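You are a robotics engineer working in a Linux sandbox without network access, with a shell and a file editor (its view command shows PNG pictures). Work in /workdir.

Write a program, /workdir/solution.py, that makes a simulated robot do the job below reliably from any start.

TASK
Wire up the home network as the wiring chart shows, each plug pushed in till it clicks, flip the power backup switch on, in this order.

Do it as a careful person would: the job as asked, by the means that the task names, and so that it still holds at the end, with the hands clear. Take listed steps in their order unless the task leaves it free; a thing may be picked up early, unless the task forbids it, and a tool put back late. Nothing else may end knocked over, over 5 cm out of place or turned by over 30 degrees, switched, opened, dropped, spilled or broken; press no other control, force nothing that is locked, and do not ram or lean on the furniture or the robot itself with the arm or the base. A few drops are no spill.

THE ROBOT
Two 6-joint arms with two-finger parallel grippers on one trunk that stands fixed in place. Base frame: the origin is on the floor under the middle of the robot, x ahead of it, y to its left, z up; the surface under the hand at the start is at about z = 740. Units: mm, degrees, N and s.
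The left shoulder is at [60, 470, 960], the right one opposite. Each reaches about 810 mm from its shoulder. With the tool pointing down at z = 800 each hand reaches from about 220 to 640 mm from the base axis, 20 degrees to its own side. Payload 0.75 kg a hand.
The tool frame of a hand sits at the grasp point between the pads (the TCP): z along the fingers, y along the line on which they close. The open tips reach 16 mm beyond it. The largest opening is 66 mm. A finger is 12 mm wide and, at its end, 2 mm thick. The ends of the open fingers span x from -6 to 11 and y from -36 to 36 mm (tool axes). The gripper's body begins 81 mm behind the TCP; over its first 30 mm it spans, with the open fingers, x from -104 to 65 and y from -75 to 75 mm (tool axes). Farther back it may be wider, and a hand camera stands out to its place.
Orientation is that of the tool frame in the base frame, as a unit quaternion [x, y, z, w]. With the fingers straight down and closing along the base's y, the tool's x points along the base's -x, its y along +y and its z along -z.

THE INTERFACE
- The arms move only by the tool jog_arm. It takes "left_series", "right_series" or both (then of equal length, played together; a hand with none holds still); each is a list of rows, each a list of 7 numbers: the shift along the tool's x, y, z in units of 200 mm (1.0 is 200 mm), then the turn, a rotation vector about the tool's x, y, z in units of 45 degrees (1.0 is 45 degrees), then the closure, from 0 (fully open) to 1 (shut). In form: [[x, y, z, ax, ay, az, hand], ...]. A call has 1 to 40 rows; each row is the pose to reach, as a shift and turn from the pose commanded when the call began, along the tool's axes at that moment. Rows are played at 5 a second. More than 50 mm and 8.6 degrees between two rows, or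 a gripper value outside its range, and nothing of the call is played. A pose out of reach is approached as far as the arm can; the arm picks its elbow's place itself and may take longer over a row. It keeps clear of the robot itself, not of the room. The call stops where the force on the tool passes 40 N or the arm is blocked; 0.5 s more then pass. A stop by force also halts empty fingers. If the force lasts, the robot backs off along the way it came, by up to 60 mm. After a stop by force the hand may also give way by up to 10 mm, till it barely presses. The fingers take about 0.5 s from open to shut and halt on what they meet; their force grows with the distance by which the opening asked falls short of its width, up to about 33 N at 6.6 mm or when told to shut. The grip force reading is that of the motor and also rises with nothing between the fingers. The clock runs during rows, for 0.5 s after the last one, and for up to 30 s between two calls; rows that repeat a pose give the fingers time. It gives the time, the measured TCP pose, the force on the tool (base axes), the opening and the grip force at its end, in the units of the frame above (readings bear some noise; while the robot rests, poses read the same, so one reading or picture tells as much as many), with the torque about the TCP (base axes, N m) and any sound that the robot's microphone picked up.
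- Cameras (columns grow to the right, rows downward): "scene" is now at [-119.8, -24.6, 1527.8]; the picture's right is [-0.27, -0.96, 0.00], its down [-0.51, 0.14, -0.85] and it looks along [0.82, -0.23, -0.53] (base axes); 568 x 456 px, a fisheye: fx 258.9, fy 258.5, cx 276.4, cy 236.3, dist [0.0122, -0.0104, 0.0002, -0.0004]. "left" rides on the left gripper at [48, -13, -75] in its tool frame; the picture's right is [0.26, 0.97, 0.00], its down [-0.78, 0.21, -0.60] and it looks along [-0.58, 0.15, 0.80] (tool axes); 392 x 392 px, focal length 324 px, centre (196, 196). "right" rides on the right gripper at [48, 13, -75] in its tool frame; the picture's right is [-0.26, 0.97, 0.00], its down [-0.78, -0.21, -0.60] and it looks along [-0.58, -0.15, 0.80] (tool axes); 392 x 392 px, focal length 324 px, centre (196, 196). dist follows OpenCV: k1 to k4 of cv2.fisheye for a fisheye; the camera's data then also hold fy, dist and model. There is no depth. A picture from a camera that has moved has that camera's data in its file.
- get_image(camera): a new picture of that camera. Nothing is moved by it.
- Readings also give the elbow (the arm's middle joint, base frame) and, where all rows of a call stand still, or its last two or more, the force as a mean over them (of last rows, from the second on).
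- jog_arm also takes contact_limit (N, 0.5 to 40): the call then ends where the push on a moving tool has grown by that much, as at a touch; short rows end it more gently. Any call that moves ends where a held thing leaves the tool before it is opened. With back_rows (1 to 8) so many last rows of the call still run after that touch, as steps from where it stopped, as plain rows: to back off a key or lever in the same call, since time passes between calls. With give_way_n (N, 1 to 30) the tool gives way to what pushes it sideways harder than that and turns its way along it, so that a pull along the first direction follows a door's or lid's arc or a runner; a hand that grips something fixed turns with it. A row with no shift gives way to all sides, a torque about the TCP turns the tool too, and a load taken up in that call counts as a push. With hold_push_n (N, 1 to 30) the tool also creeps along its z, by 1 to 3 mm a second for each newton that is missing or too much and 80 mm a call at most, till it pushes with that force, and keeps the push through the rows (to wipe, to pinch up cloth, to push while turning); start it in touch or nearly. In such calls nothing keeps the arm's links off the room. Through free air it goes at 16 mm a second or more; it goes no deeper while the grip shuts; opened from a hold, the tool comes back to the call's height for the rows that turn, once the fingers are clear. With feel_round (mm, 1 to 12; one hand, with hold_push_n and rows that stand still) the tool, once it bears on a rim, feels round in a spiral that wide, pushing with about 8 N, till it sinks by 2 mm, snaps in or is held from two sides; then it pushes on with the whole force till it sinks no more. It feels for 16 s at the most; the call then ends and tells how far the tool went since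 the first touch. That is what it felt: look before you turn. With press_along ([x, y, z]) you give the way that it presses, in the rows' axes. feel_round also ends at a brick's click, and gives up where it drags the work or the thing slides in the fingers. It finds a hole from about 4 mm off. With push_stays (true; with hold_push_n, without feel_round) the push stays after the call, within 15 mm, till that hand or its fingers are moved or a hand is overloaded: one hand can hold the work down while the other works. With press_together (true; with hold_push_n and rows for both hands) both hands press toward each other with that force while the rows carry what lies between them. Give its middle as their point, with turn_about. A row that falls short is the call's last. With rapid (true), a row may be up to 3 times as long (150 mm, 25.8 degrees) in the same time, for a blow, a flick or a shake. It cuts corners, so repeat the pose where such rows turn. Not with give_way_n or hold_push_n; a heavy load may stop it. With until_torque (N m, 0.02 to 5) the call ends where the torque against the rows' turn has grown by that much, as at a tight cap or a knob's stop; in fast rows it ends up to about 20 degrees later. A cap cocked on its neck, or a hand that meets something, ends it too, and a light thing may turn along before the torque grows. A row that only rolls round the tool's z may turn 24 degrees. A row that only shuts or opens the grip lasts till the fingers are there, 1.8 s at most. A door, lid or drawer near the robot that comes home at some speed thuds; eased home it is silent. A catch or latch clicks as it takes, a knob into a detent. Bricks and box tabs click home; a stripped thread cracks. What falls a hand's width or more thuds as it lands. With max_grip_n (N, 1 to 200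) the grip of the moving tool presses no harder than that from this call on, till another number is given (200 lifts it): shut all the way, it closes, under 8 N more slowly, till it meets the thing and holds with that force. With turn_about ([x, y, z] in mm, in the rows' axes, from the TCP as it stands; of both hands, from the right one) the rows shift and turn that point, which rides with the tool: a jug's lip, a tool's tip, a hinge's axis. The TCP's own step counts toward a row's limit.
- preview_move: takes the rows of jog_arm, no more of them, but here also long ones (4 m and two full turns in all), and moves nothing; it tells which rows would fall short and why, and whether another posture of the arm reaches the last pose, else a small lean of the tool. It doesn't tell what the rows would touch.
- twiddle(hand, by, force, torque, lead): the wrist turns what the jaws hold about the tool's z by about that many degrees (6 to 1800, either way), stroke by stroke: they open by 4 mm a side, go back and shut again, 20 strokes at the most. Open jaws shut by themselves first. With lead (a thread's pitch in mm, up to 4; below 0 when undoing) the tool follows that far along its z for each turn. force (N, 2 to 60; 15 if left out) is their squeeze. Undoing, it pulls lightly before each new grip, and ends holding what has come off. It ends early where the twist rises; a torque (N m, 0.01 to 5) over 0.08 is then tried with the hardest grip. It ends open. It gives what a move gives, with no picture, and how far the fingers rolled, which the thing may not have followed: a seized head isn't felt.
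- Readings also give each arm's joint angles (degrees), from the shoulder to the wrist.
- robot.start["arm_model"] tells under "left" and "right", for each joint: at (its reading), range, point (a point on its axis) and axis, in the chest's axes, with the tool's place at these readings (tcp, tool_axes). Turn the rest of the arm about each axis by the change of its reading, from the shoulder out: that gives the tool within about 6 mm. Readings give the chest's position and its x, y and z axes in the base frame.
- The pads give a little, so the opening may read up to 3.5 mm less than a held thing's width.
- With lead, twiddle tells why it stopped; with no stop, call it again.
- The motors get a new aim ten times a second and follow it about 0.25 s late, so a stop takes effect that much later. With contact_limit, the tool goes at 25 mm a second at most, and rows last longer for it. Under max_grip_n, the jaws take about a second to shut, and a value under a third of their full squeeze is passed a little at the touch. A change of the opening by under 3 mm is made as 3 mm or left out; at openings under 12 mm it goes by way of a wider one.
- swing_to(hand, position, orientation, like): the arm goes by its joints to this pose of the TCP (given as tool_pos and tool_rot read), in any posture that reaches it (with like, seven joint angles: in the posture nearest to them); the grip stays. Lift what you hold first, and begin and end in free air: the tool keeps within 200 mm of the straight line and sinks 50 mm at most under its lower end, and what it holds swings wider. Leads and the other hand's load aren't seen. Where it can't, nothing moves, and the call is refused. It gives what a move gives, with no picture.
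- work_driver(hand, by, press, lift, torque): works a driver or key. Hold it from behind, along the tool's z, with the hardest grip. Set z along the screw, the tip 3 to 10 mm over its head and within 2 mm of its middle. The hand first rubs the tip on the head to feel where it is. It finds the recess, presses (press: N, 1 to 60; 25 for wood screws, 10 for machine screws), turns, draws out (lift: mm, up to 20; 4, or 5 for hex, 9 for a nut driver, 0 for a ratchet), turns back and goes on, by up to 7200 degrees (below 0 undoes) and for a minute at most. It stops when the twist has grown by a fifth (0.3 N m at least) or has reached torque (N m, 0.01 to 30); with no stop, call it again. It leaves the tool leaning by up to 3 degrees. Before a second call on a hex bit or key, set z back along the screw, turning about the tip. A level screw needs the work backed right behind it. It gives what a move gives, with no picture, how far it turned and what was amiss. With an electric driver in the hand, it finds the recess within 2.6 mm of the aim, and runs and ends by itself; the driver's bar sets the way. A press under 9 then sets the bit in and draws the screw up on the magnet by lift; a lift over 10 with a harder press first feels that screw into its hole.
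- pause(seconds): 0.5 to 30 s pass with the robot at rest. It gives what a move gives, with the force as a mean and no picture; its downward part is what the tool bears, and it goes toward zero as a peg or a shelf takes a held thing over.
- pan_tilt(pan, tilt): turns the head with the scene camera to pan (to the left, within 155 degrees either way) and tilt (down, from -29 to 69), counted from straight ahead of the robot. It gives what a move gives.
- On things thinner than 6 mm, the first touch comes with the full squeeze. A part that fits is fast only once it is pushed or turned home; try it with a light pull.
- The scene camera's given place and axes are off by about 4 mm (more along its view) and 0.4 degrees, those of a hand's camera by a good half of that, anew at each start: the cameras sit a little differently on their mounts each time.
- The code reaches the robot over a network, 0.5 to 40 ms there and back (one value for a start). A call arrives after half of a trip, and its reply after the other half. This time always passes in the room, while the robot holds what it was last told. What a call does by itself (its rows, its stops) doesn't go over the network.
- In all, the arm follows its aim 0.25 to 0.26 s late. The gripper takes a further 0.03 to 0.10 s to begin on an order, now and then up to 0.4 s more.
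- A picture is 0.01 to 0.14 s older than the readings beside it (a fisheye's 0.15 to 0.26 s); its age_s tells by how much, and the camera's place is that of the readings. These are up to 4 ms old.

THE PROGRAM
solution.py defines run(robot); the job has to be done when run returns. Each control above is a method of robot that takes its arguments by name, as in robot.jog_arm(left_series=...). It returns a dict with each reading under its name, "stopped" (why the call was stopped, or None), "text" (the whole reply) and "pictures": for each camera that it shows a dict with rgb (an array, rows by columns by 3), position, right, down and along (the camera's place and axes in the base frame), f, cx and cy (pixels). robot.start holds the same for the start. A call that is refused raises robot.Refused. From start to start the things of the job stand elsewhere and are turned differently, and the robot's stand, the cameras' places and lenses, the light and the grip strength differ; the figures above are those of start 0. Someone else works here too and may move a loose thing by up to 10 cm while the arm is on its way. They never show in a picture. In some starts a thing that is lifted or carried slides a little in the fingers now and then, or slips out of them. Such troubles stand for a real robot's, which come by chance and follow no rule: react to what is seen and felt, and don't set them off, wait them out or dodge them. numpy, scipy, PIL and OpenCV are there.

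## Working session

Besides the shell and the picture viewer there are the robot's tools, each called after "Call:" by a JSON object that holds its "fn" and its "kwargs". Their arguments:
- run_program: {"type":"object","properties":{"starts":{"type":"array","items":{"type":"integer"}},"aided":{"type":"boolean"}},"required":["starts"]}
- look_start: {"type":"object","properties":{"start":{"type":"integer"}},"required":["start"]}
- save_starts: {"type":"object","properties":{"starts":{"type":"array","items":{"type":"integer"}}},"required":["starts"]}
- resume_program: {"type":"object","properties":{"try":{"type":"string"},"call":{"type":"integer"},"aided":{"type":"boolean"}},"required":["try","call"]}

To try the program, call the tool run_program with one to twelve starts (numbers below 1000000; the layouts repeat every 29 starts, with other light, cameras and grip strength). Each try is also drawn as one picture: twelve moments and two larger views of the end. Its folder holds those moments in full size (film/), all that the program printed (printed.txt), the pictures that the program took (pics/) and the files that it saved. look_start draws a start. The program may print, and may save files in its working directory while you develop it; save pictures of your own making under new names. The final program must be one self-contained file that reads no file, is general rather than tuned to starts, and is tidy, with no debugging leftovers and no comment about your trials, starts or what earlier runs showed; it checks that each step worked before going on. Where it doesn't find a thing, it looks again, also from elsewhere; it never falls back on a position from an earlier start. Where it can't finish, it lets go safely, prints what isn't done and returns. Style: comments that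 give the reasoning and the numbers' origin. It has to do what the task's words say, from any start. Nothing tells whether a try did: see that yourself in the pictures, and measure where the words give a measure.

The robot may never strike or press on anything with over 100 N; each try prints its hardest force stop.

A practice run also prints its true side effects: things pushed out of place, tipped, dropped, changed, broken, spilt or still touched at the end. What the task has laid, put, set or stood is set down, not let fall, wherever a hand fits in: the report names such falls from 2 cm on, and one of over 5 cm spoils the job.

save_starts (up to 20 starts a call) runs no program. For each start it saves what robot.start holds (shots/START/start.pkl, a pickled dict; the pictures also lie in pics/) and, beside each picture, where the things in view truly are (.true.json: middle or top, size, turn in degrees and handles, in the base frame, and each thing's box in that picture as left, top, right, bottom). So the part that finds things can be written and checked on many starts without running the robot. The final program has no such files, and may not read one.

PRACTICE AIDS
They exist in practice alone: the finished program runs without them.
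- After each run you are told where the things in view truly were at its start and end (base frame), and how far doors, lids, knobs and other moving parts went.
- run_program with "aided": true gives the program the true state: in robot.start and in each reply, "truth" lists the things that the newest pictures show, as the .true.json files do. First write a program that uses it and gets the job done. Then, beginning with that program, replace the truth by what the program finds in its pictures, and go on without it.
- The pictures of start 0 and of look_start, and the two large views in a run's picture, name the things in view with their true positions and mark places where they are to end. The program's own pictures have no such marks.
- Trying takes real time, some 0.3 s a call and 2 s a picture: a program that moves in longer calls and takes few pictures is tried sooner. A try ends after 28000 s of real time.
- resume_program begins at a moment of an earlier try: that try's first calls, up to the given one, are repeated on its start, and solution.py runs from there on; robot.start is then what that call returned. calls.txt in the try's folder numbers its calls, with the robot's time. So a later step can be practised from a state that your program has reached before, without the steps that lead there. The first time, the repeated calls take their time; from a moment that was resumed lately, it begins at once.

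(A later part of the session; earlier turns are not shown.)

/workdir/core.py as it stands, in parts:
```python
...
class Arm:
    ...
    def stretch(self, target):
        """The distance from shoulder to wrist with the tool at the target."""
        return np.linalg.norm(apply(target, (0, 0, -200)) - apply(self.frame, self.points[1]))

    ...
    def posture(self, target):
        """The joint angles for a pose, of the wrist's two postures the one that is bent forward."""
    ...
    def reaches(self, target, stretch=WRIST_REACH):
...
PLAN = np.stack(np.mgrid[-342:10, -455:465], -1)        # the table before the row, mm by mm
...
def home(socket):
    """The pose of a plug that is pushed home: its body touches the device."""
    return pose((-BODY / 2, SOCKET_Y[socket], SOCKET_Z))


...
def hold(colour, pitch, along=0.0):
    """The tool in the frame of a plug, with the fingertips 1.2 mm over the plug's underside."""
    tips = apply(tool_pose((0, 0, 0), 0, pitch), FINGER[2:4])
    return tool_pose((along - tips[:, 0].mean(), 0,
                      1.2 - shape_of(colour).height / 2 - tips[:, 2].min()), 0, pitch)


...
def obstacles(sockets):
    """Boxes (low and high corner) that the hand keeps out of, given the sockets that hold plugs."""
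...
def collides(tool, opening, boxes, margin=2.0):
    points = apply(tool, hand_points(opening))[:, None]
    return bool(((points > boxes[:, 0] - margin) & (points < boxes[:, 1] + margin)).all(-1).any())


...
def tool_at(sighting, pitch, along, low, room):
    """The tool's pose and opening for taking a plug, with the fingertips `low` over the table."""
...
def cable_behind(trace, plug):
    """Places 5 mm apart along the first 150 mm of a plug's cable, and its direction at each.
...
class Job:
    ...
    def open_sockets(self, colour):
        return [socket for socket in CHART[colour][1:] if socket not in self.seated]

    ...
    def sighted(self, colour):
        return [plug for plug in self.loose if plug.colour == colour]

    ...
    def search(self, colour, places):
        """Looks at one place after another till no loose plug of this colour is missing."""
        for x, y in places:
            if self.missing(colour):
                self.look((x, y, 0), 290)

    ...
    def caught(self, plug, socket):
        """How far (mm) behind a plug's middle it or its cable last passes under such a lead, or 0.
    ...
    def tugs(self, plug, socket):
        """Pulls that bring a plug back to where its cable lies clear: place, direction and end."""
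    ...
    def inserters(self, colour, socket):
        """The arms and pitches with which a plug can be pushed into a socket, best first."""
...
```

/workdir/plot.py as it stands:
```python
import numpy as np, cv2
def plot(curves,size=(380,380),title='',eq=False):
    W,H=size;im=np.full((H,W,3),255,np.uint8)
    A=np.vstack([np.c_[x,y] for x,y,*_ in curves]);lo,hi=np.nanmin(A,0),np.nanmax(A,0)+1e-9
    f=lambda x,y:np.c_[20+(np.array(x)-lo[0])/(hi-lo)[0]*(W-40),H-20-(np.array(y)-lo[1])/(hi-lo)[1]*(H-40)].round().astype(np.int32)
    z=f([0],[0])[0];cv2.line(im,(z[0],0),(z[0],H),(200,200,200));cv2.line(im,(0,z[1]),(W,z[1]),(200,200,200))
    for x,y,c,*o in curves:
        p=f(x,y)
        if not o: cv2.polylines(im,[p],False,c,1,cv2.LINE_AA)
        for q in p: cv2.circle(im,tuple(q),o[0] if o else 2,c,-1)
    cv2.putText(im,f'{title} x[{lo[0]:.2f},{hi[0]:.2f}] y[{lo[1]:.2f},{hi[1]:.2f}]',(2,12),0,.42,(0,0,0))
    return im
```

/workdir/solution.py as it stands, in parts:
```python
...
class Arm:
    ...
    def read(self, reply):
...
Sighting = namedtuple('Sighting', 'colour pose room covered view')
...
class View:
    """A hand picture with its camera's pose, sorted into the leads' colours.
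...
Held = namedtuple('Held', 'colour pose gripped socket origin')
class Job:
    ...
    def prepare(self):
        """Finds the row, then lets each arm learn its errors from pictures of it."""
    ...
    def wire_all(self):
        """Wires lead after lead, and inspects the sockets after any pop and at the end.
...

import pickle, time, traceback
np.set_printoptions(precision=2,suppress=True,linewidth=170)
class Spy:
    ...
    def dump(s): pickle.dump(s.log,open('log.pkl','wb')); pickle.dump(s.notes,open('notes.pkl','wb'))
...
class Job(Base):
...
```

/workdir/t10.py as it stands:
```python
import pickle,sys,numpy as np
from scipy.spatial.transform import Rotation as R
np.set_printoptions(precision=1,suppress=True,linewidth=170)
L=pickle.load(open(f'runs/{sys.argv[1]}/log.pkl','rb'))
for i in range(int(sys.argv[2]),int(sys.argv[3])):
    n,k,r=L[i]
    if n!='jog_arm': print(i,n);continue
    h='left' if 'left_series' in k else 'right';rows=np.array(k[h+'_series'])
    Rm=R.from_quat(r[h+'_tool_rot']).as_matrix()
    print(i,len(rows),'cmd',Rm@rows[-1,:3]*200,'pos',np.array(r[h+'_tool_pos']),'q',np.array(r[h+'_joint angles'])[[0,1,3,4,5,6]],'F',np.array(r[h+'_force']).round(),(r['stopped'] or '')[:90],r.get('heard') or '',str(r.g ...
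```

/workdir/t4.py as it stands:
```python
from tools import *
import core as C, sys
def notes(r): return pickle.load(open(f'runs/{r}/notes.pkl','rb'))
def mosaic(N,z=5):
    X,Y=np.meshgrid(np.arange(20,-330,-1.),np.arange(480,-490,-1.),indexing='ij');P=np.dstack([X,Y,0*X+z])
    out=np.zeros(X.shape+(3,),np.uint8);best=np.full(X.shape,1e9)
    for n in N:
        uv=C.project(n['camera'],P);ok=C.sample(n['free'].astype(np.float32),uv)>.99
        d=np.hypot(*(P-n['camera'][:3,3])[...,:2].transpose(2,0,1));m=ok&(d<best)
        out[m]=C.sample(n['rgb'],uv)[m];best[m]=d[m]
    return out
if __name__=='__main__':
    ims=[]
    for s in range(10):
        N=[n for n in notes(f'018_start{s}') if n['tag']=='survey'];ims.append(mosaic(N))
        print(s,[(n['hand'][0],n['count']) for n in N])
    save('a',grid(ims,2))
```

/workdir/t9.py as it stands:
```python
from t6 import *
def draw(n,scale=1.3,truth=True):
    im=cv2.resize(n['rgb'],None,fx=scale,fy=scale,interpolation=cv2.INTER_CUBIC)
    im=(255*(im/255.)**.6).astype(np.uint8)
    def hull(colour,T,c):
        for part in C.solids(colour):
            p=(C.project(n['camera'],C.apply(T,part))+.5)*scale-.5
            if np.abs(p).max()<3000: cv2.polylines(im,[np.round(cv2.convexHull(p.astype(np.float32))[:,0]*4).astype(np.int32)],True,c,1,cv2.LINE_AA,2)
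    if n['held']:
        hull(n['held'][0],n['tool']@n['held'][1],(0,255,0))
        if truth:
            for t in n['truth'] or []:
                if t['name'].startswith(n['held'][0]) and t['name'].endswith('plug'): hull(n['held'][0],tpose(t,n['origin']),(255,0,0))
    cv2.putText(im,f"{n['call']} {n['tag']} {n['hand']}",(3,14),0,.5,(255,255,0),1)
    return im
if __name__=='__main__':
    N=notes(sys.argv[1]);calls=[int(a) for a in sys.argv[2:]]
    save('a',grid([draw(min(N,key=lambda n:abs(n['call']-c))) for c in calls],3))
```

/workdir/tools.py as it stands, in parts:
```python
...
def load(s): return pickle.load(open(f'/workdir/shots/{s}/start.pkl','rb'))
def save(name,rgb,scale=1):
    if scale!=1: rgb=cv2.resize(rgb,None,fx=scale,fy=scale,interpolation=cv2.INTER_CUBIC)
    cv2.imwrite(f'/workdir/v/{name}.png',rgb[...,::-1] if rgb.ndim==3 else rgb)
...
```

View /workdir/runs/037_start156/film.png

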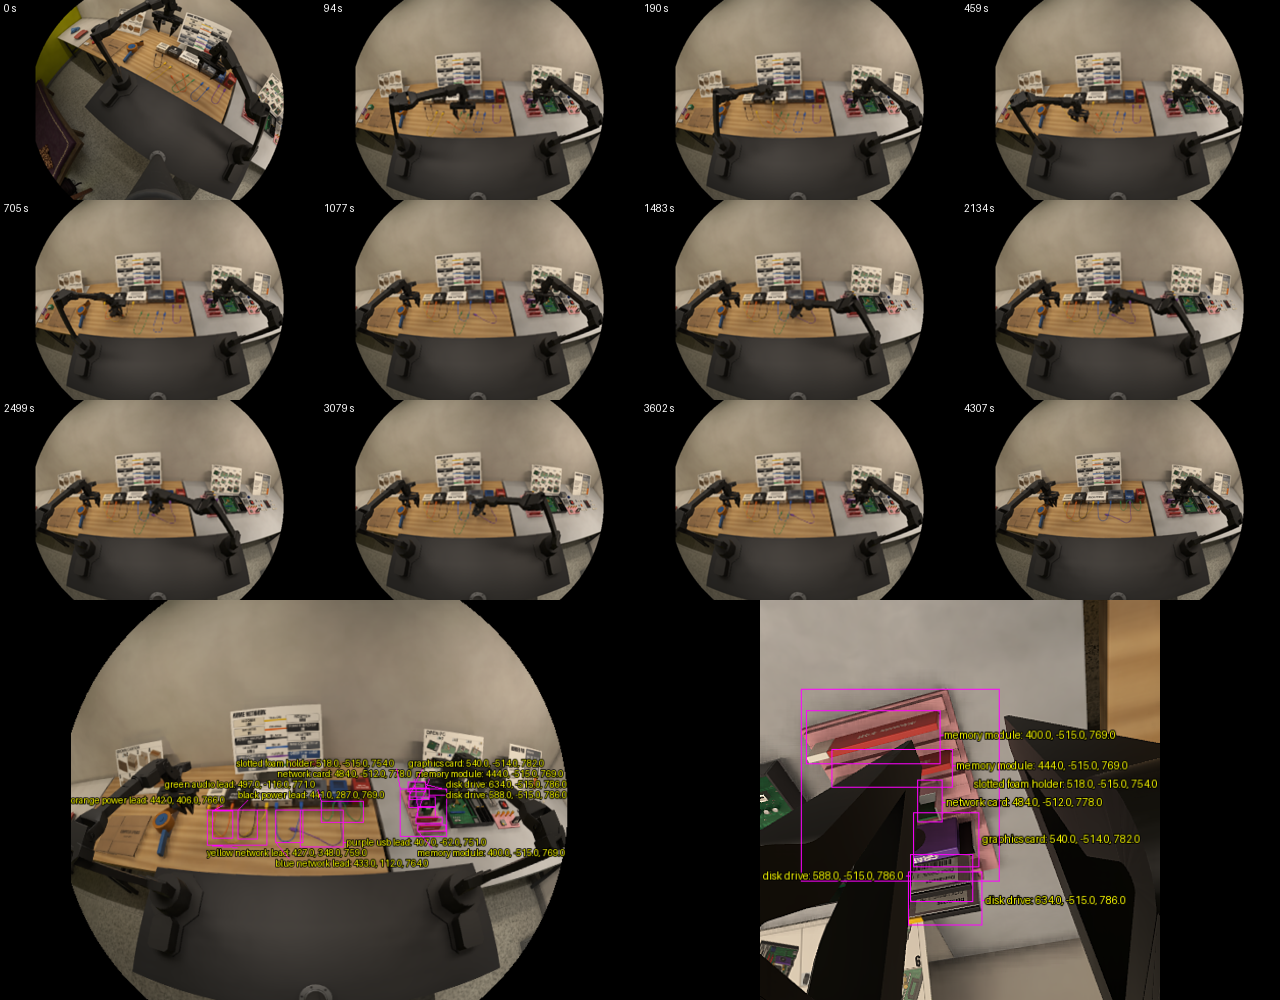

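```bash
cd /workdir; ls *.py | tr '\n' ' '; grep -l "Replay\|class R" *.py; cat t38.py | head -40; cat t6.py | head -30
```

```text
ba.py ba2.py ba3.py base.py boot.py core.py data.py dev.py e0.py e1.py e2.py e3.py e4.py e5.py e6.py e7.py e8.py e_a.py e_b.py e_c.py e_d.py ed.py exp.py fing.py fing2.py j1.py j2.py j3.py j4.py kfit.py kfit2.py kin.py lag.py loc.py loc1.py mos.py plot.py sfm.py solution.py t1.py t10.py t11.py t12.py t13.py t14.py t15.py t16.py t17.py t18.py t19.py t2.py t20.py t21.py t22.py t23.py t24.py t25.py t26.py t27.py t28.py t29.py t3.py t30.py t31.py t32.py t33.py t34.py t35.py t36.py t37.py t38.py t39.py t4.py t40.py t41.py t42.py t43.py t44.py t45.py t46.py t5.py t6.py t7.py t8.py t9.py tidy1.py tidy2.py tools.py tr.py vec.py t22.py
import glob,re,sys,pickle,collections
import numpy as np
YOFFS={2:-100,3:-50,11:100,12:50,14:-100,19:100}
R=collections.defaultdict(list)
for run in sys.argv[1:]:
  for d in sorted(glob.glob(f'runs/{run}_*')):
    L=open(d+'/trace.txt').read().splitlines();s=int(d.split('start')[-1])
    log=pickle.load(open(d+'/log.pkl','rb'));o=np.array([548,85+YOFFS.get(s%29,0),740])
    last={}
    for n,k,r in log:
        for t in r.get('truth') or []:
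            if t['name'].endswith('lead'): last[t['name'].split()[0]]=t
    for i,l in enumerate(L):
        m=re.search(r'TAKE (\w+) \[(.*?)\] yaw (\S+) .* (left|right) p\d+ (\S+) room.*end 1',l)
        if not m or m[1] not in('black','orange','green'): continue
        blk=[]
        for k in L[i+1:]:
            if 'TAKE' in k: nxt=k;break
            blk.append(k)
        else: continue
        if not any('LIFT' in b for b in blk) or not any('push home' in b for b in blk): continue
        dr=[b for b in blk if 'DRAG' in b]
        n=re.search(r'TAKE (\w+) \[(.*?)\] yaw (\S+)',nxt)
        where=re.sub(r'\s+',' ',n[2]).replace('.','').strip()+' '+n[3] if not dr else 'D'+re.search(r'\[\(?(.*?)\)?\]',dr[0].split('call')[1])[1]
        c=last[m[1]]['centre']-o
        R[m[1],m[5]].append(f"{run}/{s}: {where}"+(' COIL' if c[0]>-97 or c[2]>33 else ''))
for k,v in sorted(R.items()): print(k,' | '.join(v))
from t4 import *
from plot import plot
COL=dict(yellow=(200,170,0),orange=(255,90,0),black=(0,0,0),blue=(0,80,255),purple=(150,0,200),green=(0,160,0),table=(200,200,200))
NOSE=dict(yellow=13,blue=13,orange=10,black=10,purple=9,green=14)
def tpose(t,origin):
    c=t['name'].split()[0]
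    return C.pose(t['centre']-origin,C.turn(z=t['yaw']+90)@C.turn(y=90-t['tilt']))@C.pose((-(NOSE[c]-10)/2,0,0))
def tablemask(n):
    r=C.PIXEL_RAYS@n['camera'][:3,:3].T;e=n['camera'][:3,3]
    P=e+r*(-e[2]/np.minimum(r[...,2:],-1e-3))
    return n['free']&(P[...,0]<-6)&(P[...,0]>-320)&(P[...,1]>-450)&(P[...,1]<480)
if __name__=='__main__':
  S={c:[] for c in COL};rng=np.random.default_rng(0);T=[]
  for s in range(10):
    for n in notes(f'018_start{s}'):
        m=tablemask(n);im=n['rgb'].astype(np.float32);tab=np.median(im[m],0);T.append(tab)
        f=lambda p:np.log((p+8)/(tab+8))
        S['table'].append(f(im[m][rng.integers(m.sum(),size=150)]))
        for t in n['truth']:
            if t['name'].endswith('plug'):
                P=C.apply(tpose(t,n['origin']),rng.uniform(-1,1,(25,3))*[10,3,3]);u=C.project(n['camera'],P).round().astype(int)
                u=u[(u>=0).all(1)&(u<392).all(1)];u=u[n['free'][u[:,1],u[:,0]]]
                S[t['name'].split()[0]].append(f(im[u[:,1],u[:,0]]))
  S={c:np.vstack(v) for c,v in S.items()};pickle.dump(S,open('col.pkl','wb'))
  T=np.array(T);print(np.percentile(T[:,1],[0,50,100]),np.percentile(T[:,0]/T[:,1],[0,50,100]),np.percentile(T[:,2]/T[:,1],[0,50,100]))
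  for c,v in S.items(): print(c,np.percentile(np.c_[v[:,0]-v[:,1],v[:,2]-v[:,1],v.mean(1)],[2,50,98],axis=0).T.round(2).tolist())
  a=plot([(v[:,0]-v[:,1],v[:,2]-v[:,1],COL[c],1) for c,v in list(S.items())[::-1]],(800,700),'R-G,B-G')
  b=plot([(v[:,2]-v[:,0],v.mean(1),COL[c],1) for c,v in list(S.items())[::-1]],(800,700),'B-R,L')
  save('a',np.hstack([a,b]))
```

```bash
cd /workdir; cat t22.py; echo ------; cat t4.py | head -30; echo -----; cat t39.py; echo; cat tools.py | head -40
```

```text
from t4 import *
import time
class R: pass
def job_at(run,upto):
    L=pickle.load(open(f'runs/{run}/log.pkl','rb'));N=notes(run)
    r=R();r.start=L[0][2];J=C.Job(r);row=C.pose(N[0]['origin']);J.middle=-row[1,3]
    for a in J.arms: a.row=row;a.adopt(a.errors)
    J.face=lambda *a,**k:True
    for n in N:
        if n['call']>upto: break
        J.seated=dict(n['seated'])
        if n['tag']!='look': continue
        J.observe=lambda n=n:C.View(n['rgb'],n['camera'],n['free'])
        J.look((0,0,0))
    return J
if __name__=='__main__':
    for run,col,upto in [a.split(':') for a in sys.argv[1:]]:
        J=job_at(run,int(upto));t=time.time()
        print(run,col,[(p.round(),len(w)) for p,w in C.islice(J.pinches(col,J.arms),3)],round(time.time()-t,1))
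        y=J.traces['yellow'];avoid=np.zeros(y.shape,bool)
        t=time.time();p=J.plan_drag(col,avoid,J.arms)
        print('  ',p and (p[0].hand,[(T[:3,3].round().tolist(),round(p[0].yaw(T)),round(np.degrees(np.arcsin(-T[0,2])))) for T in p[1]]),round(time.time()-t,1))
------
from tools import *
import core as C, sys
def notes(r): return pickle.load(open(f'runs/{r}/notes.pkl','rb'))
def mosaic(N,z=5):
    X,Y=np.meshgrid(np.arange(20,-330,-1.),np.arange(480,-490,-1.),indexing='ij');P=np.dstack([X,Y,0*X+z])
    out=np.zeros(X.shape+(3,),np.uint8);best=np.full(X.shape,1e9)
    for n in N:
        uv=C.project(n['camera'],P);ok=C.sample(n['free'].astype(np.float32),uv)>.99
        d=np.hypot(*(P-n['camera'][:3,3])[...,:2].transpose(2,0,1));m=ok&(d<best)
        out[m]=C.sample(n['rgb'],uv)[m];best[m]=d[m]
    return out
if __name__=='__main__':
    ims=[]
    for s in range(10):
        N=[n for n in notes(f'018_start{s}') if n['tag']=='survey'];ims.append(mosaic(N))
        print(s,[(n['hand'][0],n['count']) for n in N])
    save('a',grid(ims,2))
-----
import pickle,sys,numpy as np,core as C
YOFFS={2:-100,3:-50,11:100,12:50,14:-100,19:100}
for a in sys.argv[1:]:
    run,col=a.split(':');s=int(run.split('start')[-1]);o=np.array([548,85+YOFFS.get(s%29,0),740])
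    L=pickle.load(open(f'runs/{run}/log.pkl','rb'))
    for k in C.CHART[col][1:]:
        out=[];last=None
        for i,(n,_,r) in enumerate(L):
            for t in r.get('truth') or []:
                if t['name'].startswith(col) and t['name'].endswith('plug'):
                    c=t['centre']-o
                    if abs(c[1]-C.SOCKET_Y[k])<3 and c[0]>-20 and c[2]>30:
                        v=(float(c[0]+14-(C.shape_of(col).nose-10)/2),t['tilt'])
                        if v!=last: out.append(f'{i}:{v[0]}/{v[1]}');last=v
        print(a,C.SOCKET_Y[k],*out)

import pickle, json, numpy as np, cv2, glob, os
def load(s): return pickle.load(open(f'/workdir/shots/{s}/start.pkl','rb'))
def save(name,rgb,scale=1):
    if scale!=1: rgb=cv2.resize(rgb,None,fx=scale,fy=scale,interpolation=cv2.INTER_CUBIC)
    cv2.imwrite(f'/workdir/v/{name}.png',rgb[...,::-1] if rgb.ndim==3 else rgb)
def grid(ims,n):
    h=max(i.shape[0] for i in ims); w=max(i.shape[1] for i in ims)
    rows=(len(ims)+n-1)//n
    G=np.zeros((rows*h,n*w,3),np.uint8)
    for k,i in enumerate(ims):
        if i.ndim==2: i=np.dstack([i]*3)
        G[k//n*h:k//n*h+i.shape[0],k%n*w:k%n*w+i.shape[1]]=i
    return G
def rd(p): return cv2.imread(p)[...,::-1].copy()
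def project(c,P):
    P=np.asarray(P,float)-np.array(c['position'])
    x=P@np.array(c['right']);y=P@np.array(c['down']);z=P@np.array(c['along'])
    if c.get('model')=='fisheye':
        r=np.hypot(x,y)+1e-9;t=np.arctan2(r,z);k=c['dist']
        td=t*(1+k[0]*t**2+k[1]*t**4+k[2]*t**6+k[3]*t**8)
        return np.stack([c['f']*td*x/r+c['cx'],c['fy']*td*y/r+c['cy']],-1)
    return np.stack([c['f']*x/z+c['cx'],c['f']*y/z+c['cy']],-1)
def ortho(c,z,x0,x1,y0,y1,s=1):
    X,Y=np.meshgrid(np.arange(x1,x0,-1/s),np.arange(y1,y0,-1/s),indexing='ij')
    uv=project(c,np.dstack([X,Y,0*X+z])).astype(np.float32)
    return cv2.remap(c['rgb'],uv[...,0],uv[...,1],cv2.INTER_CUBIC)
```

```bash
cd /workdir; cat > rp.py <<'E'
# exact replay of a run up to some calls; saves the job's state as plain data; state(run,call) rebuilds it on the current core
import pickle,sys,os,numpy as np
class Stop(BaseException): pass
class R:
    class Refused(Exception): pass
def plain(J):
    V=lambda v:None
    return dict(middle=J.middle,seated=dict(J.seated),traces={k:v.copy() for k,v in J.traces.items()},bad_pinches=list(J.bad_pinches),held=J.held and tuple(J.held),
      loose=[(p.colour,p.pose,p.room,p.covered,dict(p.view.__dict__)) for p in J.loose],active=J.active.hand,
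      arms=[{k:v for k,v in a.__dict__.items() if k!='robot'} for a in J.arms])
def replay(run,calls):
    L=pickle.load(open(f'runs/{run}/log.pkl','rb'));src=open(f'runs/{run}/solution.py').read();src=src[:src.index('\nimport pickle, time')]
    G={'__name__':'old'};exec(src,G);i=[0];J=[]
    class Rob(R):
        start=L[0][2]
        def __getattr__(s,n):
            def g(**k):
                i[0]+=1
                if i[0] in calls: pickle.dump(plain(J[0]),open(f'runs/{run}/state{i[0]}.pkl','wb'))
                if i[0]>=max(calls): raise Stop
                assert L[i[0]][0]==n,(i,n,L[i[0]][0]);return L[i[0]][2]
            return g
    J.append(G['Job'](Rob()))
    try: J[0].prepare();J[0].wire_all()
    except Stop: pass
def state(run,call):
    import core as C
    S=pickle.load(open(f'runs/{run}/state{call}.pkl','rb'));r=R();r.start=pickle.load(open(f'runs/{run}/log.pkl','rb'))[0][2];J=C.Job(r)
    for a,d in zip(J.arms,S.pop('arms')): a.__dict__.update(d)
    def view(d): v=C.View.__new__(C.View);v.__dict__.update(d);return v
    J.loose=[C.Sighting(*p[:4],view(p[4])) for p in S.pop('loose')];J.active=J.arms[S.pop('active')=='right'];h=S.pop('held');J.held=h and C.Held(*h);J.__dict__.update(S)
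    return J
if __name__=='__main__': replay(sys.argv[1],[int(a) for a in sys.argv[2:]])
E
(time python rp.py 037_start156 378 660 755 788 800 812) 2>&1 | tail -4 &
(time python rp.py 037_start350 627 676 682 716 1160) 2>&1 | tail -4; wait; sed -n '/^\[659\]/,/^\[821\]/p' runs/037_start156/trace.txt
```

```text
real	0m35.562s
user	0m31.988s
sys	0m1.473s

real	1m25.915s
user	1m22.775s
sys	0m1.793s
[659] TAKE purple [ -28. -329.] yaw -6 cost 2.0 x0.0 right p26 None room [14 14] cov 0 end 1
[667]   lies [-7  1 -2] err [-1.  -0.5  2.5  1. ] (None, 32)
[677]   lay [-130. -176.] 23
[696] TAKE purple [ -91. -336.] yaw -16 cost 0.0 x7.4 right p22 -300 room [14 14] cov 0 end 1
[704]   lies [-16   1  -3] err [-1.  -0.4  2.1  1. ] (('desktop disk', 'USB'), 32)
[718]   held w15.0 d [-0.1 -0.2 -0.2 -0.2 -0.5] err [-0.4 -0.3  1.7  0. ]
[743]   push home [0. 0.] [0.4 0.6] x -0.4 F17 tilt0
[754] TAKE purple [-122. -171.] yaw 54 cost 2.0 x0.0 right p26 None room [14 14] cov 0 end 2
[762]   lies [54  2 -2] err [-1.1  1.   2.7  2. ] (None, 32)
[771]   lay [-140. -160.] 21
[787] TAKE purple [-132. -152.] yaw 62 cost 2.0 x0.0 right p26 None room [14 14] cov 0 end 2
[795]   lies [61  0 -3] err [0.2 0.4 1.9 0. ] (None, 32)
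[805]   lay [-130. -160.] 19
[821] TAKE purple [-123. -154.] yaw 60 cost 2.0 x0.0 right p26 None room [14 14] cov 0 end 2
```

```bash
cd /workdir; cat > t47.py <<'E'
from rp import *;import core as C
np.set_printoptions(precision=1,suppress=True,linewidth=170)
J=state('037_start156',788);p=J.sighted('purple')[0];k=J.open_sockets('purple')[0]
print(J.middle,[(round(c,2),a.hand,pi) for c,a,pi in J.inserters('purple',k)])
for a in J.arms:
  for pitch in C.PITCHES:
    t=C.home(k)@C.hold('purple',pitch);tool,o=C.tool_at(p,pitch,0,1.2,np.array([8,8]))
    print(a.hand,pitch,'sock',round(a.stretch(t)),a.reaches(t,600),'plug',round(a.stretch(tool)),a.reaches(tool),C.collides(tool,o,C.obstacles(J.seated)),a.posture(tool))
E
python t47.py; python t9.py 037_start156 787 791 795 811 815 821
```

```text
-181.25750567082616 [(np.float64(0.46), 'left', 42), (np.float64(0.68), 'left', 38), (np.float64(0.93), 'left', 34), (np.float64(1.2), 'left', 30), (np.float64(1.5), 'left', 26)]
left 22 sock 601 False plug 592 False False [ 57.5  67.8  35.6 -16.   85.  122.7]
left 26 sock 592 True plug 600 False False [ 58.7  72.1  27.9 -19.1  90.7 122.6]
left 30 sock 583 True plug 607 False False [ 59.8  81.6   9.9 -22.8 101.  119.7]
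left 34 sock 575 True plug 614 False False [ 60.8  76.5  21.7 -25.   97.7 123.1]
left 38 sock 568 True plug 622 False False [ 61.7  80.3  15.5 -28.1 102.3 122.2]
left 42 sock 561 True plug 629 False False [ 62.6  81.4  14.7 -30.8 104.6 122.5]
left 14 sock 620 False plug 578 True False [ 55.   61.9  46.   -9.7  75.8 120.7]
right 22 sock 627 False plug 543 True False [ 53.7  54.5  63.8   3.4  41.8 -16.4]
right 26 sock 618 False plug 530 True False [ 53.4  52.4  69.3   5.4  34.5 -18.4]
right 30 sock 609 False plug 517 True False [ 53.2  50.8  74.2   8.5  27.4 -21.6]
right 34 sock 602 False plug 505 True False [ 53.   49.6  78.5  13.8  20.6 -26.9]
right 38 sock 594 False plug 493 True False [ 52.8  48.8  82.3  24.6  14.3 -37.8]
right 42 sock 588 False plug 483 True False [ 52.5  48.3  85.7  52.    9.2 -65.2]
right 14 sock 646 False plug 572 True False [ 54.1  60.5  49.9   0.9  57.6 -14. ]
```

View /workdir/v/a.png

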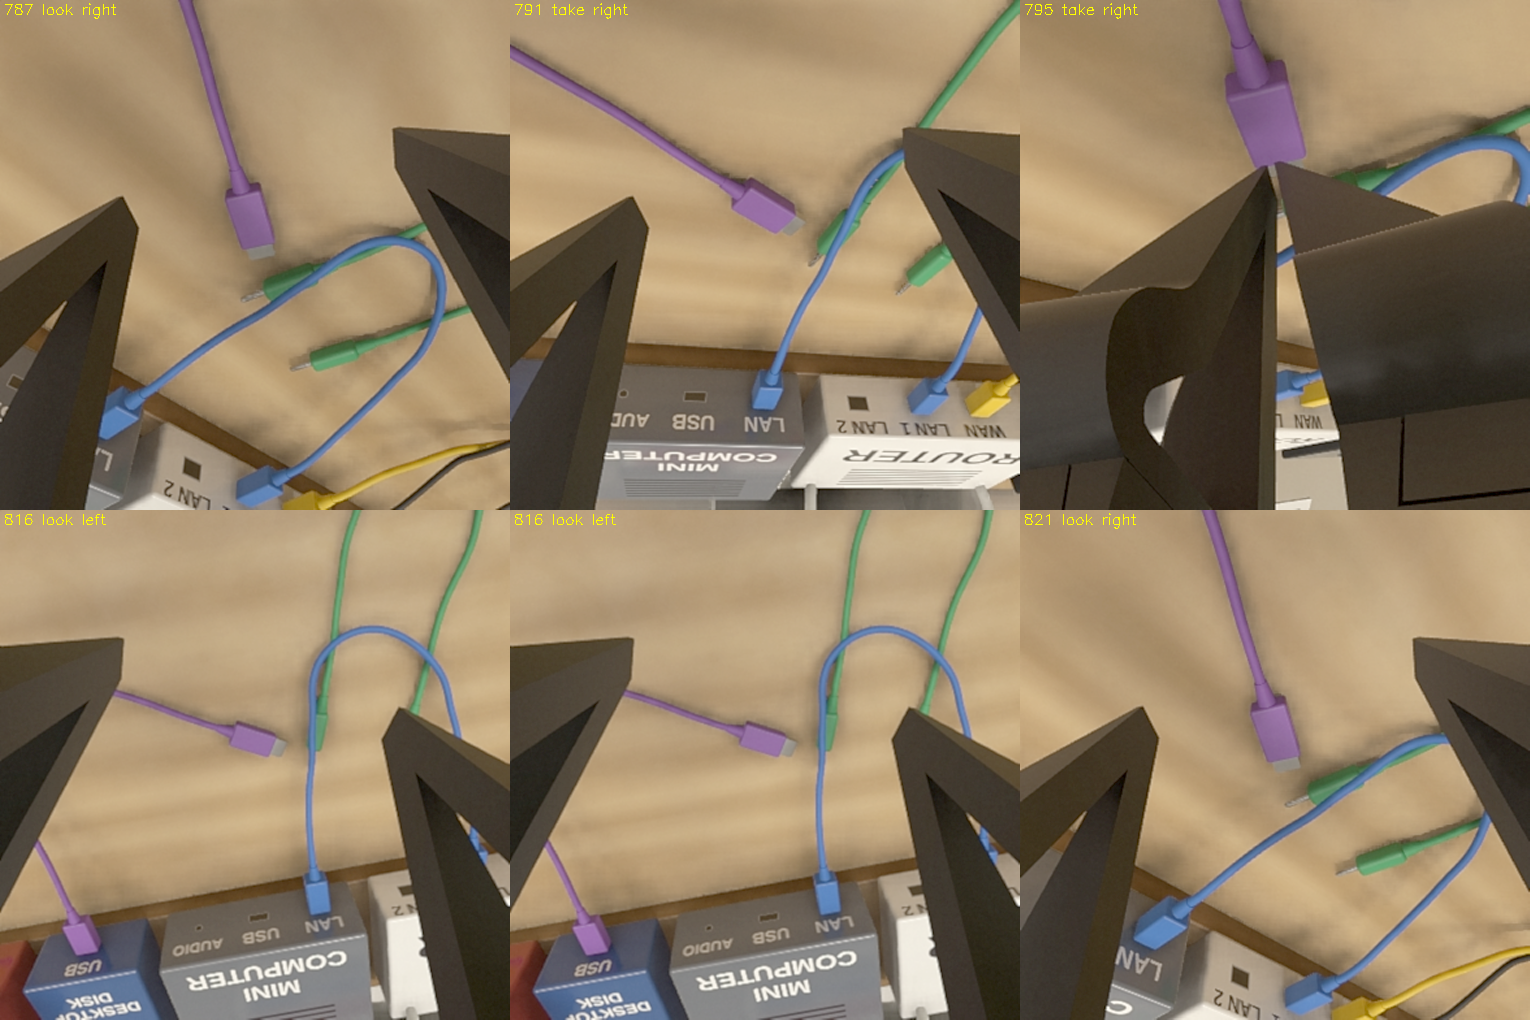

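```bash
cd /workdir; sed -n '/^\[5[0-9][0-9]\] TAKE purple/,/^\[697\]/p' runs/037_start350/trace.txt | cut -c1-200; python t10.py 037_start350 634 650; python t9.py 037_start350 622 626 633 681 685 689
```

```text
[522] TAKE purple [ -52. -320.] yaw 16 cost 0.0 x0.0 right p26 -175 room [14 14] cov 0 end 1
[529]   lies [16  1 -2] err [ 0.3 -0.3  2.1  1. ] (('mini computer', 'USB'), 32)
[543]   held w14.8 d [-0.1 -0.2 -0.2 -0.6 -1. ] err [-0.7 -0.3  1.9  0. ]
[565]   push home [0. 0.] [-0.6 -0.4] x -0.9 F16 tilt0
[573] TAKE purple [ -63. -339.] yaw -39 cost 0.0 x0.0 right p22 -300 room [14 14] cov 0 end 2
[580]   lies [-39  -1  -1] err [-0.4 -0.6  1.5 -1. ] (('desktop disk', 'USB'), 32)
[594]   held w14.8 d [ 0.3 -0.3  0.3  0.5 -0.9] err [-0.1 -0.4  1.6  0. ]
[617]   push home [0. 0.] [-0.2  0.5] x -0.1 F14 tilt0
[626] TAKE green [ -43. -128.] yaw -23 cost 4.0 x0.5 right p22 -392.5 room [14  4] cov 0 end 1
[634]   lies [-24   3  -2] err [-1.2  0.1  1.7  3. ] (('desk speaker', 'IN'), 25)
[644]   SETBACK the right hand fell short of its aim
[644]   lay [-130. -160.] -55
[675] CHECK pop pu-0.4/0.96 pu0.3/0.95 bl0.0/0.00 bl0.0/0.00 bl0.0/0.00 bl0.0/0.00 bl0.5/0.98 ye-0.2/0.98 bl1.6/0.86 bl1.9/0.91 or1.3/0.90 or0.3/0.96 ye0.1/0.97 9
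[675] SWEEP blue 0
[678]   found [('blu', -54, -174), ('gre', -87, -165), ('gre', -125, -158)]
[681] TAKE blue [ -58. -173.] yaw -59 cost 5.5 x0.0 right p22 -131 room [2 4] cov 5 end 2
[688]   lies [-58 -18 -40] err [ 1.3 -0.6  0.   5. ] None
[688]   SETBACK the plug lies so that the hand can't take it
[697] TAKE blue [ -57. -173.] yaw -59 cost 6.0 x0.0 right p22 -131 room [2 5] cov 5 end 2
634 get_image
635 3 cmd [  0.2   1.  -13.5] pos [ 502.8 -128.2  783.9] q [ 44.7  47.5  72.7 -25.8  52.2  82. ] F [-10.  -6.  13.]   
636 3 cmd [-0.7 -3.9 -9.1] pos [ 503.4 -126.8  782.1] q [ 44.7  47.9  72.2 -25.6  52.2  81.8] F [-14.  -6.  17.]   
637 3 cmd [0. 0. 0.] pos [ 504.7 -124.2  783. ] q [ 44.8  48.   71.9 -25.7  52.   81.7] F [-6. -2. 14.]   
638 3 cmd [ -2.6  -7.7 -11.7] pos [ 504.9 -125.8  781. ] q [ 44.7  48.2  71.9 -25.7  51.9  81.7] F [-2.  6. 18.]   
639 3 cmd [ -1.3  -2.9 -12.6] pos [ 506.1 -126.7  775.2] q [ 44.6  48.8  72.  -26.3  51.3  82.4] F [-2.  2. 16.]   
640 3 cmd [-2.1 -2.6 -9.7] pos [ 504.2 -132.6  761.2] q [ 44.3  50.1  72.2 -26.2  51.   82.6] F [-2.  4. 21.]  pop 
641 3 cmd [-1.1  0.3  1.1] pos [ 504.2 -132.6  761. ] q [ 44.3  50.1  72.3 -26.3  50.9  82.6] F [ 4.  9. 22.]   
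642 3 cmd [0. 0. 0.] pos [ 503.4 -137.   759.7] q [ 44.1  50.   72.8 -26.4  51.1  82.7] F [ 1.  4. 23.]   
643 6 cmd [-19.4  13.5  23.7] pos [ 486.8 -137.3  761.1] q [ 45.5  48.   76.6 -27.4  50.5  85.4] F [11.  5.  6.]   
644 6 cmd [ 2.9  2.  46.9] pos [ 473.6 -140.6  781.4] q [ 46.1  45.3  77.  -24.9  55.6  83.1] F [-0. -0. -5.]   
645 3 cmd [-0.1 -0.2 39.7] pos [ 473.4 -142.   820.8] q [ 46.1  41.2  76.5 -24.1  60.1  81.2] F [-0. -1. -4.]   
646 9 cmd [-59.7   4.   -9.2] pos [ 423.  -164.6  824.7] q [ 50.1  36.   86.6 -27.6  63.4 118.7] F [ 6.  7. -4.]   
647 5 cmd [ -7.1  -5.5 -61.7] pos [ 419.8 -165.8  780.7] q [ 50.3  40.7  87.7 -28.8  58.9 121.6] F [0. 1. 3.]   
648 4 cmd [  2.7   0.9 -14.9] pos [ 419.2 -166.2  764.8] q [ 50.3  42.6  87.7 -29.2  57.3 122.4] F [-3. -4.  3.]   
649 3 cmd [ 0.6  0.2 -5.8] pos [ 419.6 -165.8  762.7] q [ 50.3  42.9  87.5 -29.3  57.1 122.5] F [-7. -6.  9.]   
```

View /workdir/v/a.png

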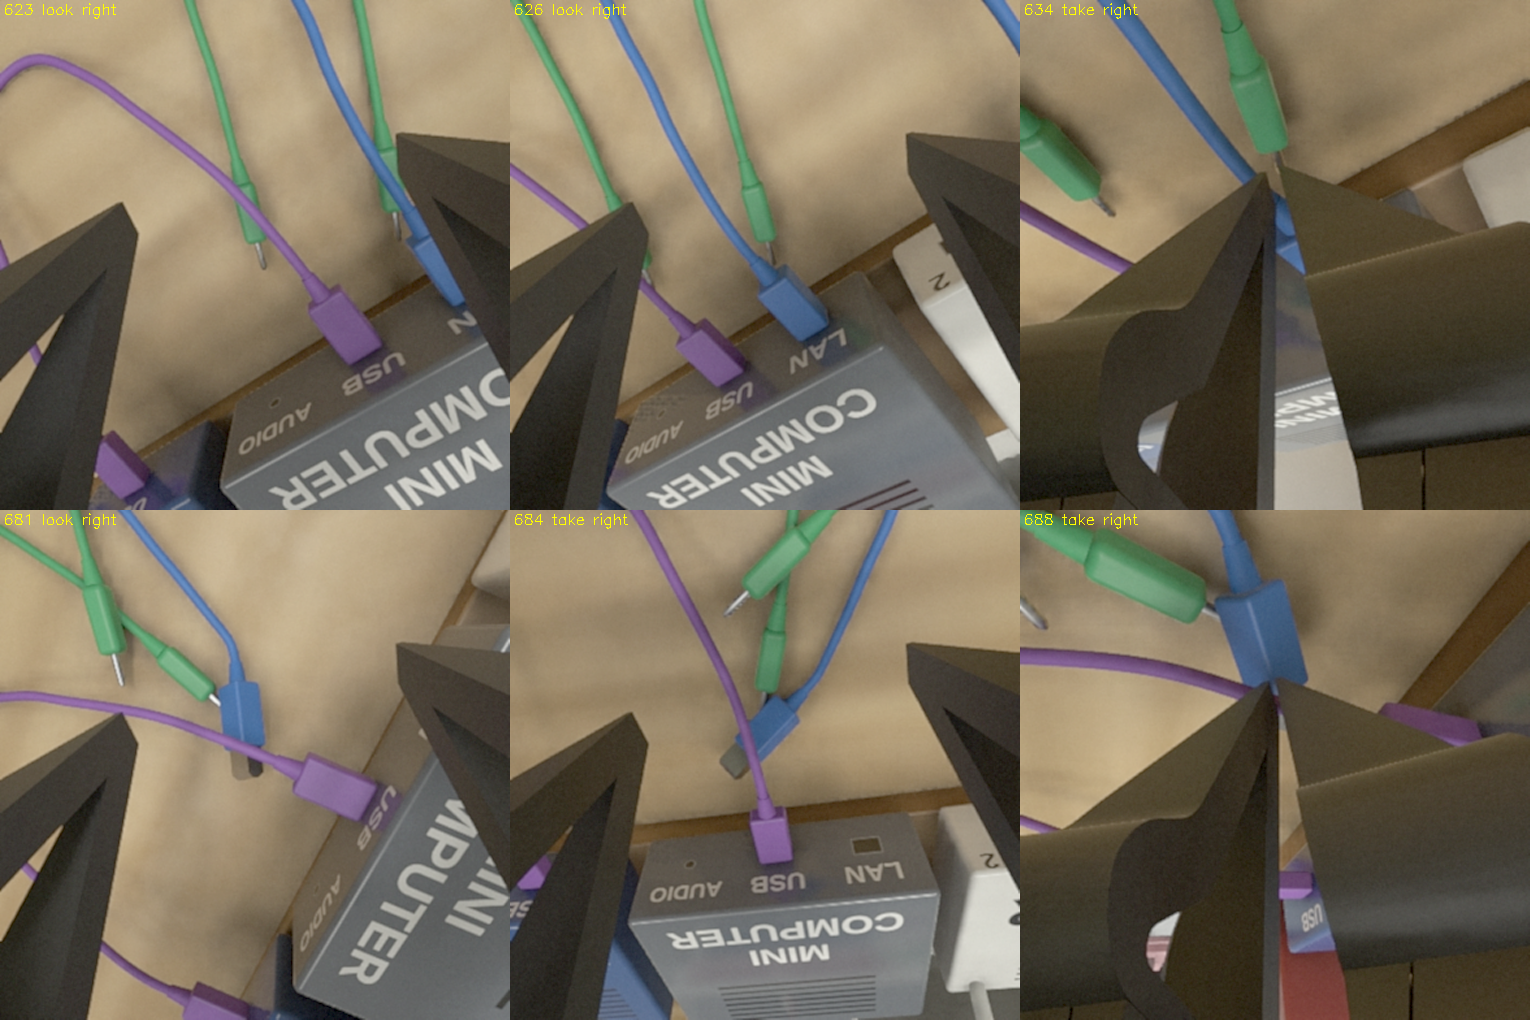

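```bash
cd /workdir; cat > t48.py <<'E'
from rp import *;import core as C;from tools import *
np.set_printoptions(precision=1,suppress=True,linewidth=170)
J=state('037_start350',716);p=J.sighted('blue')[0];k=J.open_sockets('blue')[0]
places,yaws=C.cable_behind(J.traces['blue'],p.pose);print(J.caught(p,k),len(places));print(places.T,yaws)
import sys
def tr(fr,ev,arg):
    if fr.f_code.co_name=='tugs':
        def l(fr,ev,arg):
            if ev=='return': print('costs',fr.f_locals['costs']);print({k:fr.f_locals.get(k) for k in('k','free','end')})
            return l
        return l
sys.settrace(tr);print(list(J.tugs(p,k)));sys.settrace(None)
def plan(J):
    COL=dict(yellow=(200,170,0),orange=(255,90,0),black=(0,0,0),blue=(0,80,255),purple=(150,0,200),green=(0,160,0))
    im=np.full(C.PLAN.shape[:2]+(3,),235,np.uint8)
    for c,t in J.traces.items(): im[t>.5]=COL[c]
    return im[::-1,::-1].copy()
save('a',np.vstack([plan(J),plan(state('037_start350',627)),plan(state('037_start156',788))]),1.3)
E
python t48.py
cat > t49.py <<'E'
# lay-downs of anchored leads: commanded vs found heading; and takes under seated plugs
import glob,re,sys,core as C,numpy as np
for d in sorted(sum([glob.glob(f'runs/{r}_*') for r in sys.argv[1:]],[])):
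    L=open(d+'/trace.txt').read().splitlines();seen=0
    T=[(i,re.search(r'TAKE (\w+) \[\s*(\S+?)\.\s+(\S+?)\.\s*\] yaw (\S+) cost (\S+) .* (left|right) p\d+ (\S+) room.*end (\d)',l)) for i,l in enumerate(L) if ' TAKE ' in l]
    for (i,m),(j,n) in zip(T,T[1:]):
        lay=[re.search(r'lay \[\s*(\S+?)\.\s+(\S+?)\.\s*\] (\S+)',l) for l in L[i:j]];lay=[l for l in lay if l]
        if lay and m[8]=='2' and n[1]==m[1] and seen<2:
            seen+=1;print(d[5:],m[1],'from',m[2],m[3],m[4],m[6],'| laid',*lay[0].groups(),'| found',n[2],n[3],n[4],n[6],n[7])
E
python t49.py 03{0,1,2,3,4,5,6,7}
```

```text
0 31
[[ -67.8  -70.9  -74.5  -78.3  -82.5  -86.6  -90.9  -95.4  -99.8 -104.2 -108.6 -113.  -117.3 -121.7 -126.3 -130.9 -135.4 -139.9 -144.5 -149.  -153.5 -158.1 -162.9
  -167.6 -172.3 -176.7 -180.6 -184.1 -187.1 -190.  -192.3]
 [-154.3 -150.4 -147.  -143.7 -141.  -138.1 -135.6 -133.3 -130.9 -128.6 -126.2 -123.8 -121.4 -119.  -117.  -114.9 -112.8 -110.7 -108.6 -106.5 -104.4 -102.3 -101.
   -99.4  -97.5  -95.3  -92.   -88.5  -84.5  -80.5  -76. ]] [123.5 127.  134.  137.5 144.5 144.5 148.  151.5 151.5 151.5 151.5 151.5 151.5 151.5 155.  155.  155.  155.  155.  155.  155.  155.  162.  162.  158.5 155.  144.5 137.5
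 130.5 127.  120. ]
costs [31.  25.7 21.8 19.5 19.   9.8  9.7  9.7  9.8  9.9  9.9 10.  10.1 10.1 10.2 10.7 11.7 12.7 13.4 13.4 13.  12.7 12.8 21.7 21.4 12.   3.   3.   3.6 13.6 14.1]
{'k': np.int64(28), 'free': np.int64(120), 'end': array([-265.1,    6.7])}
[]
030_start16 blue from -57 -96 15 right | laid -140 8 61 | found -138 11 62 left -22
033_start16 blue from -57 -101 13 right | laid -140 8 60 | found -141 10 60 left -22
034_start10 black from -226 -91 -101 left | laid -80 -40 -44 | found -79 -38 -48 left 66
034_start19 yellow from -13 336 42 left | laid -130 392 87 | found -127 394 88 left 304
035_start16 blue from -63 -94 19 right | laid -140 0 60 | found -140 4 60 left -22
037_start125 black from -207 -55 -103 left | laid -140 -56 -80 | found -134 -55 -76 left 66
037_start156 orange from -120 63 -63 left | laid -190 48 -88 | found -182 61 -94 left 185
037_start156 purple from -122 -171 54 right | laid -140 -160 21 | found -132 -152 62 right None
037_start219 blue from -64 -78 22 right | laid -140 0 60 | found -139 1 60 left -22
```

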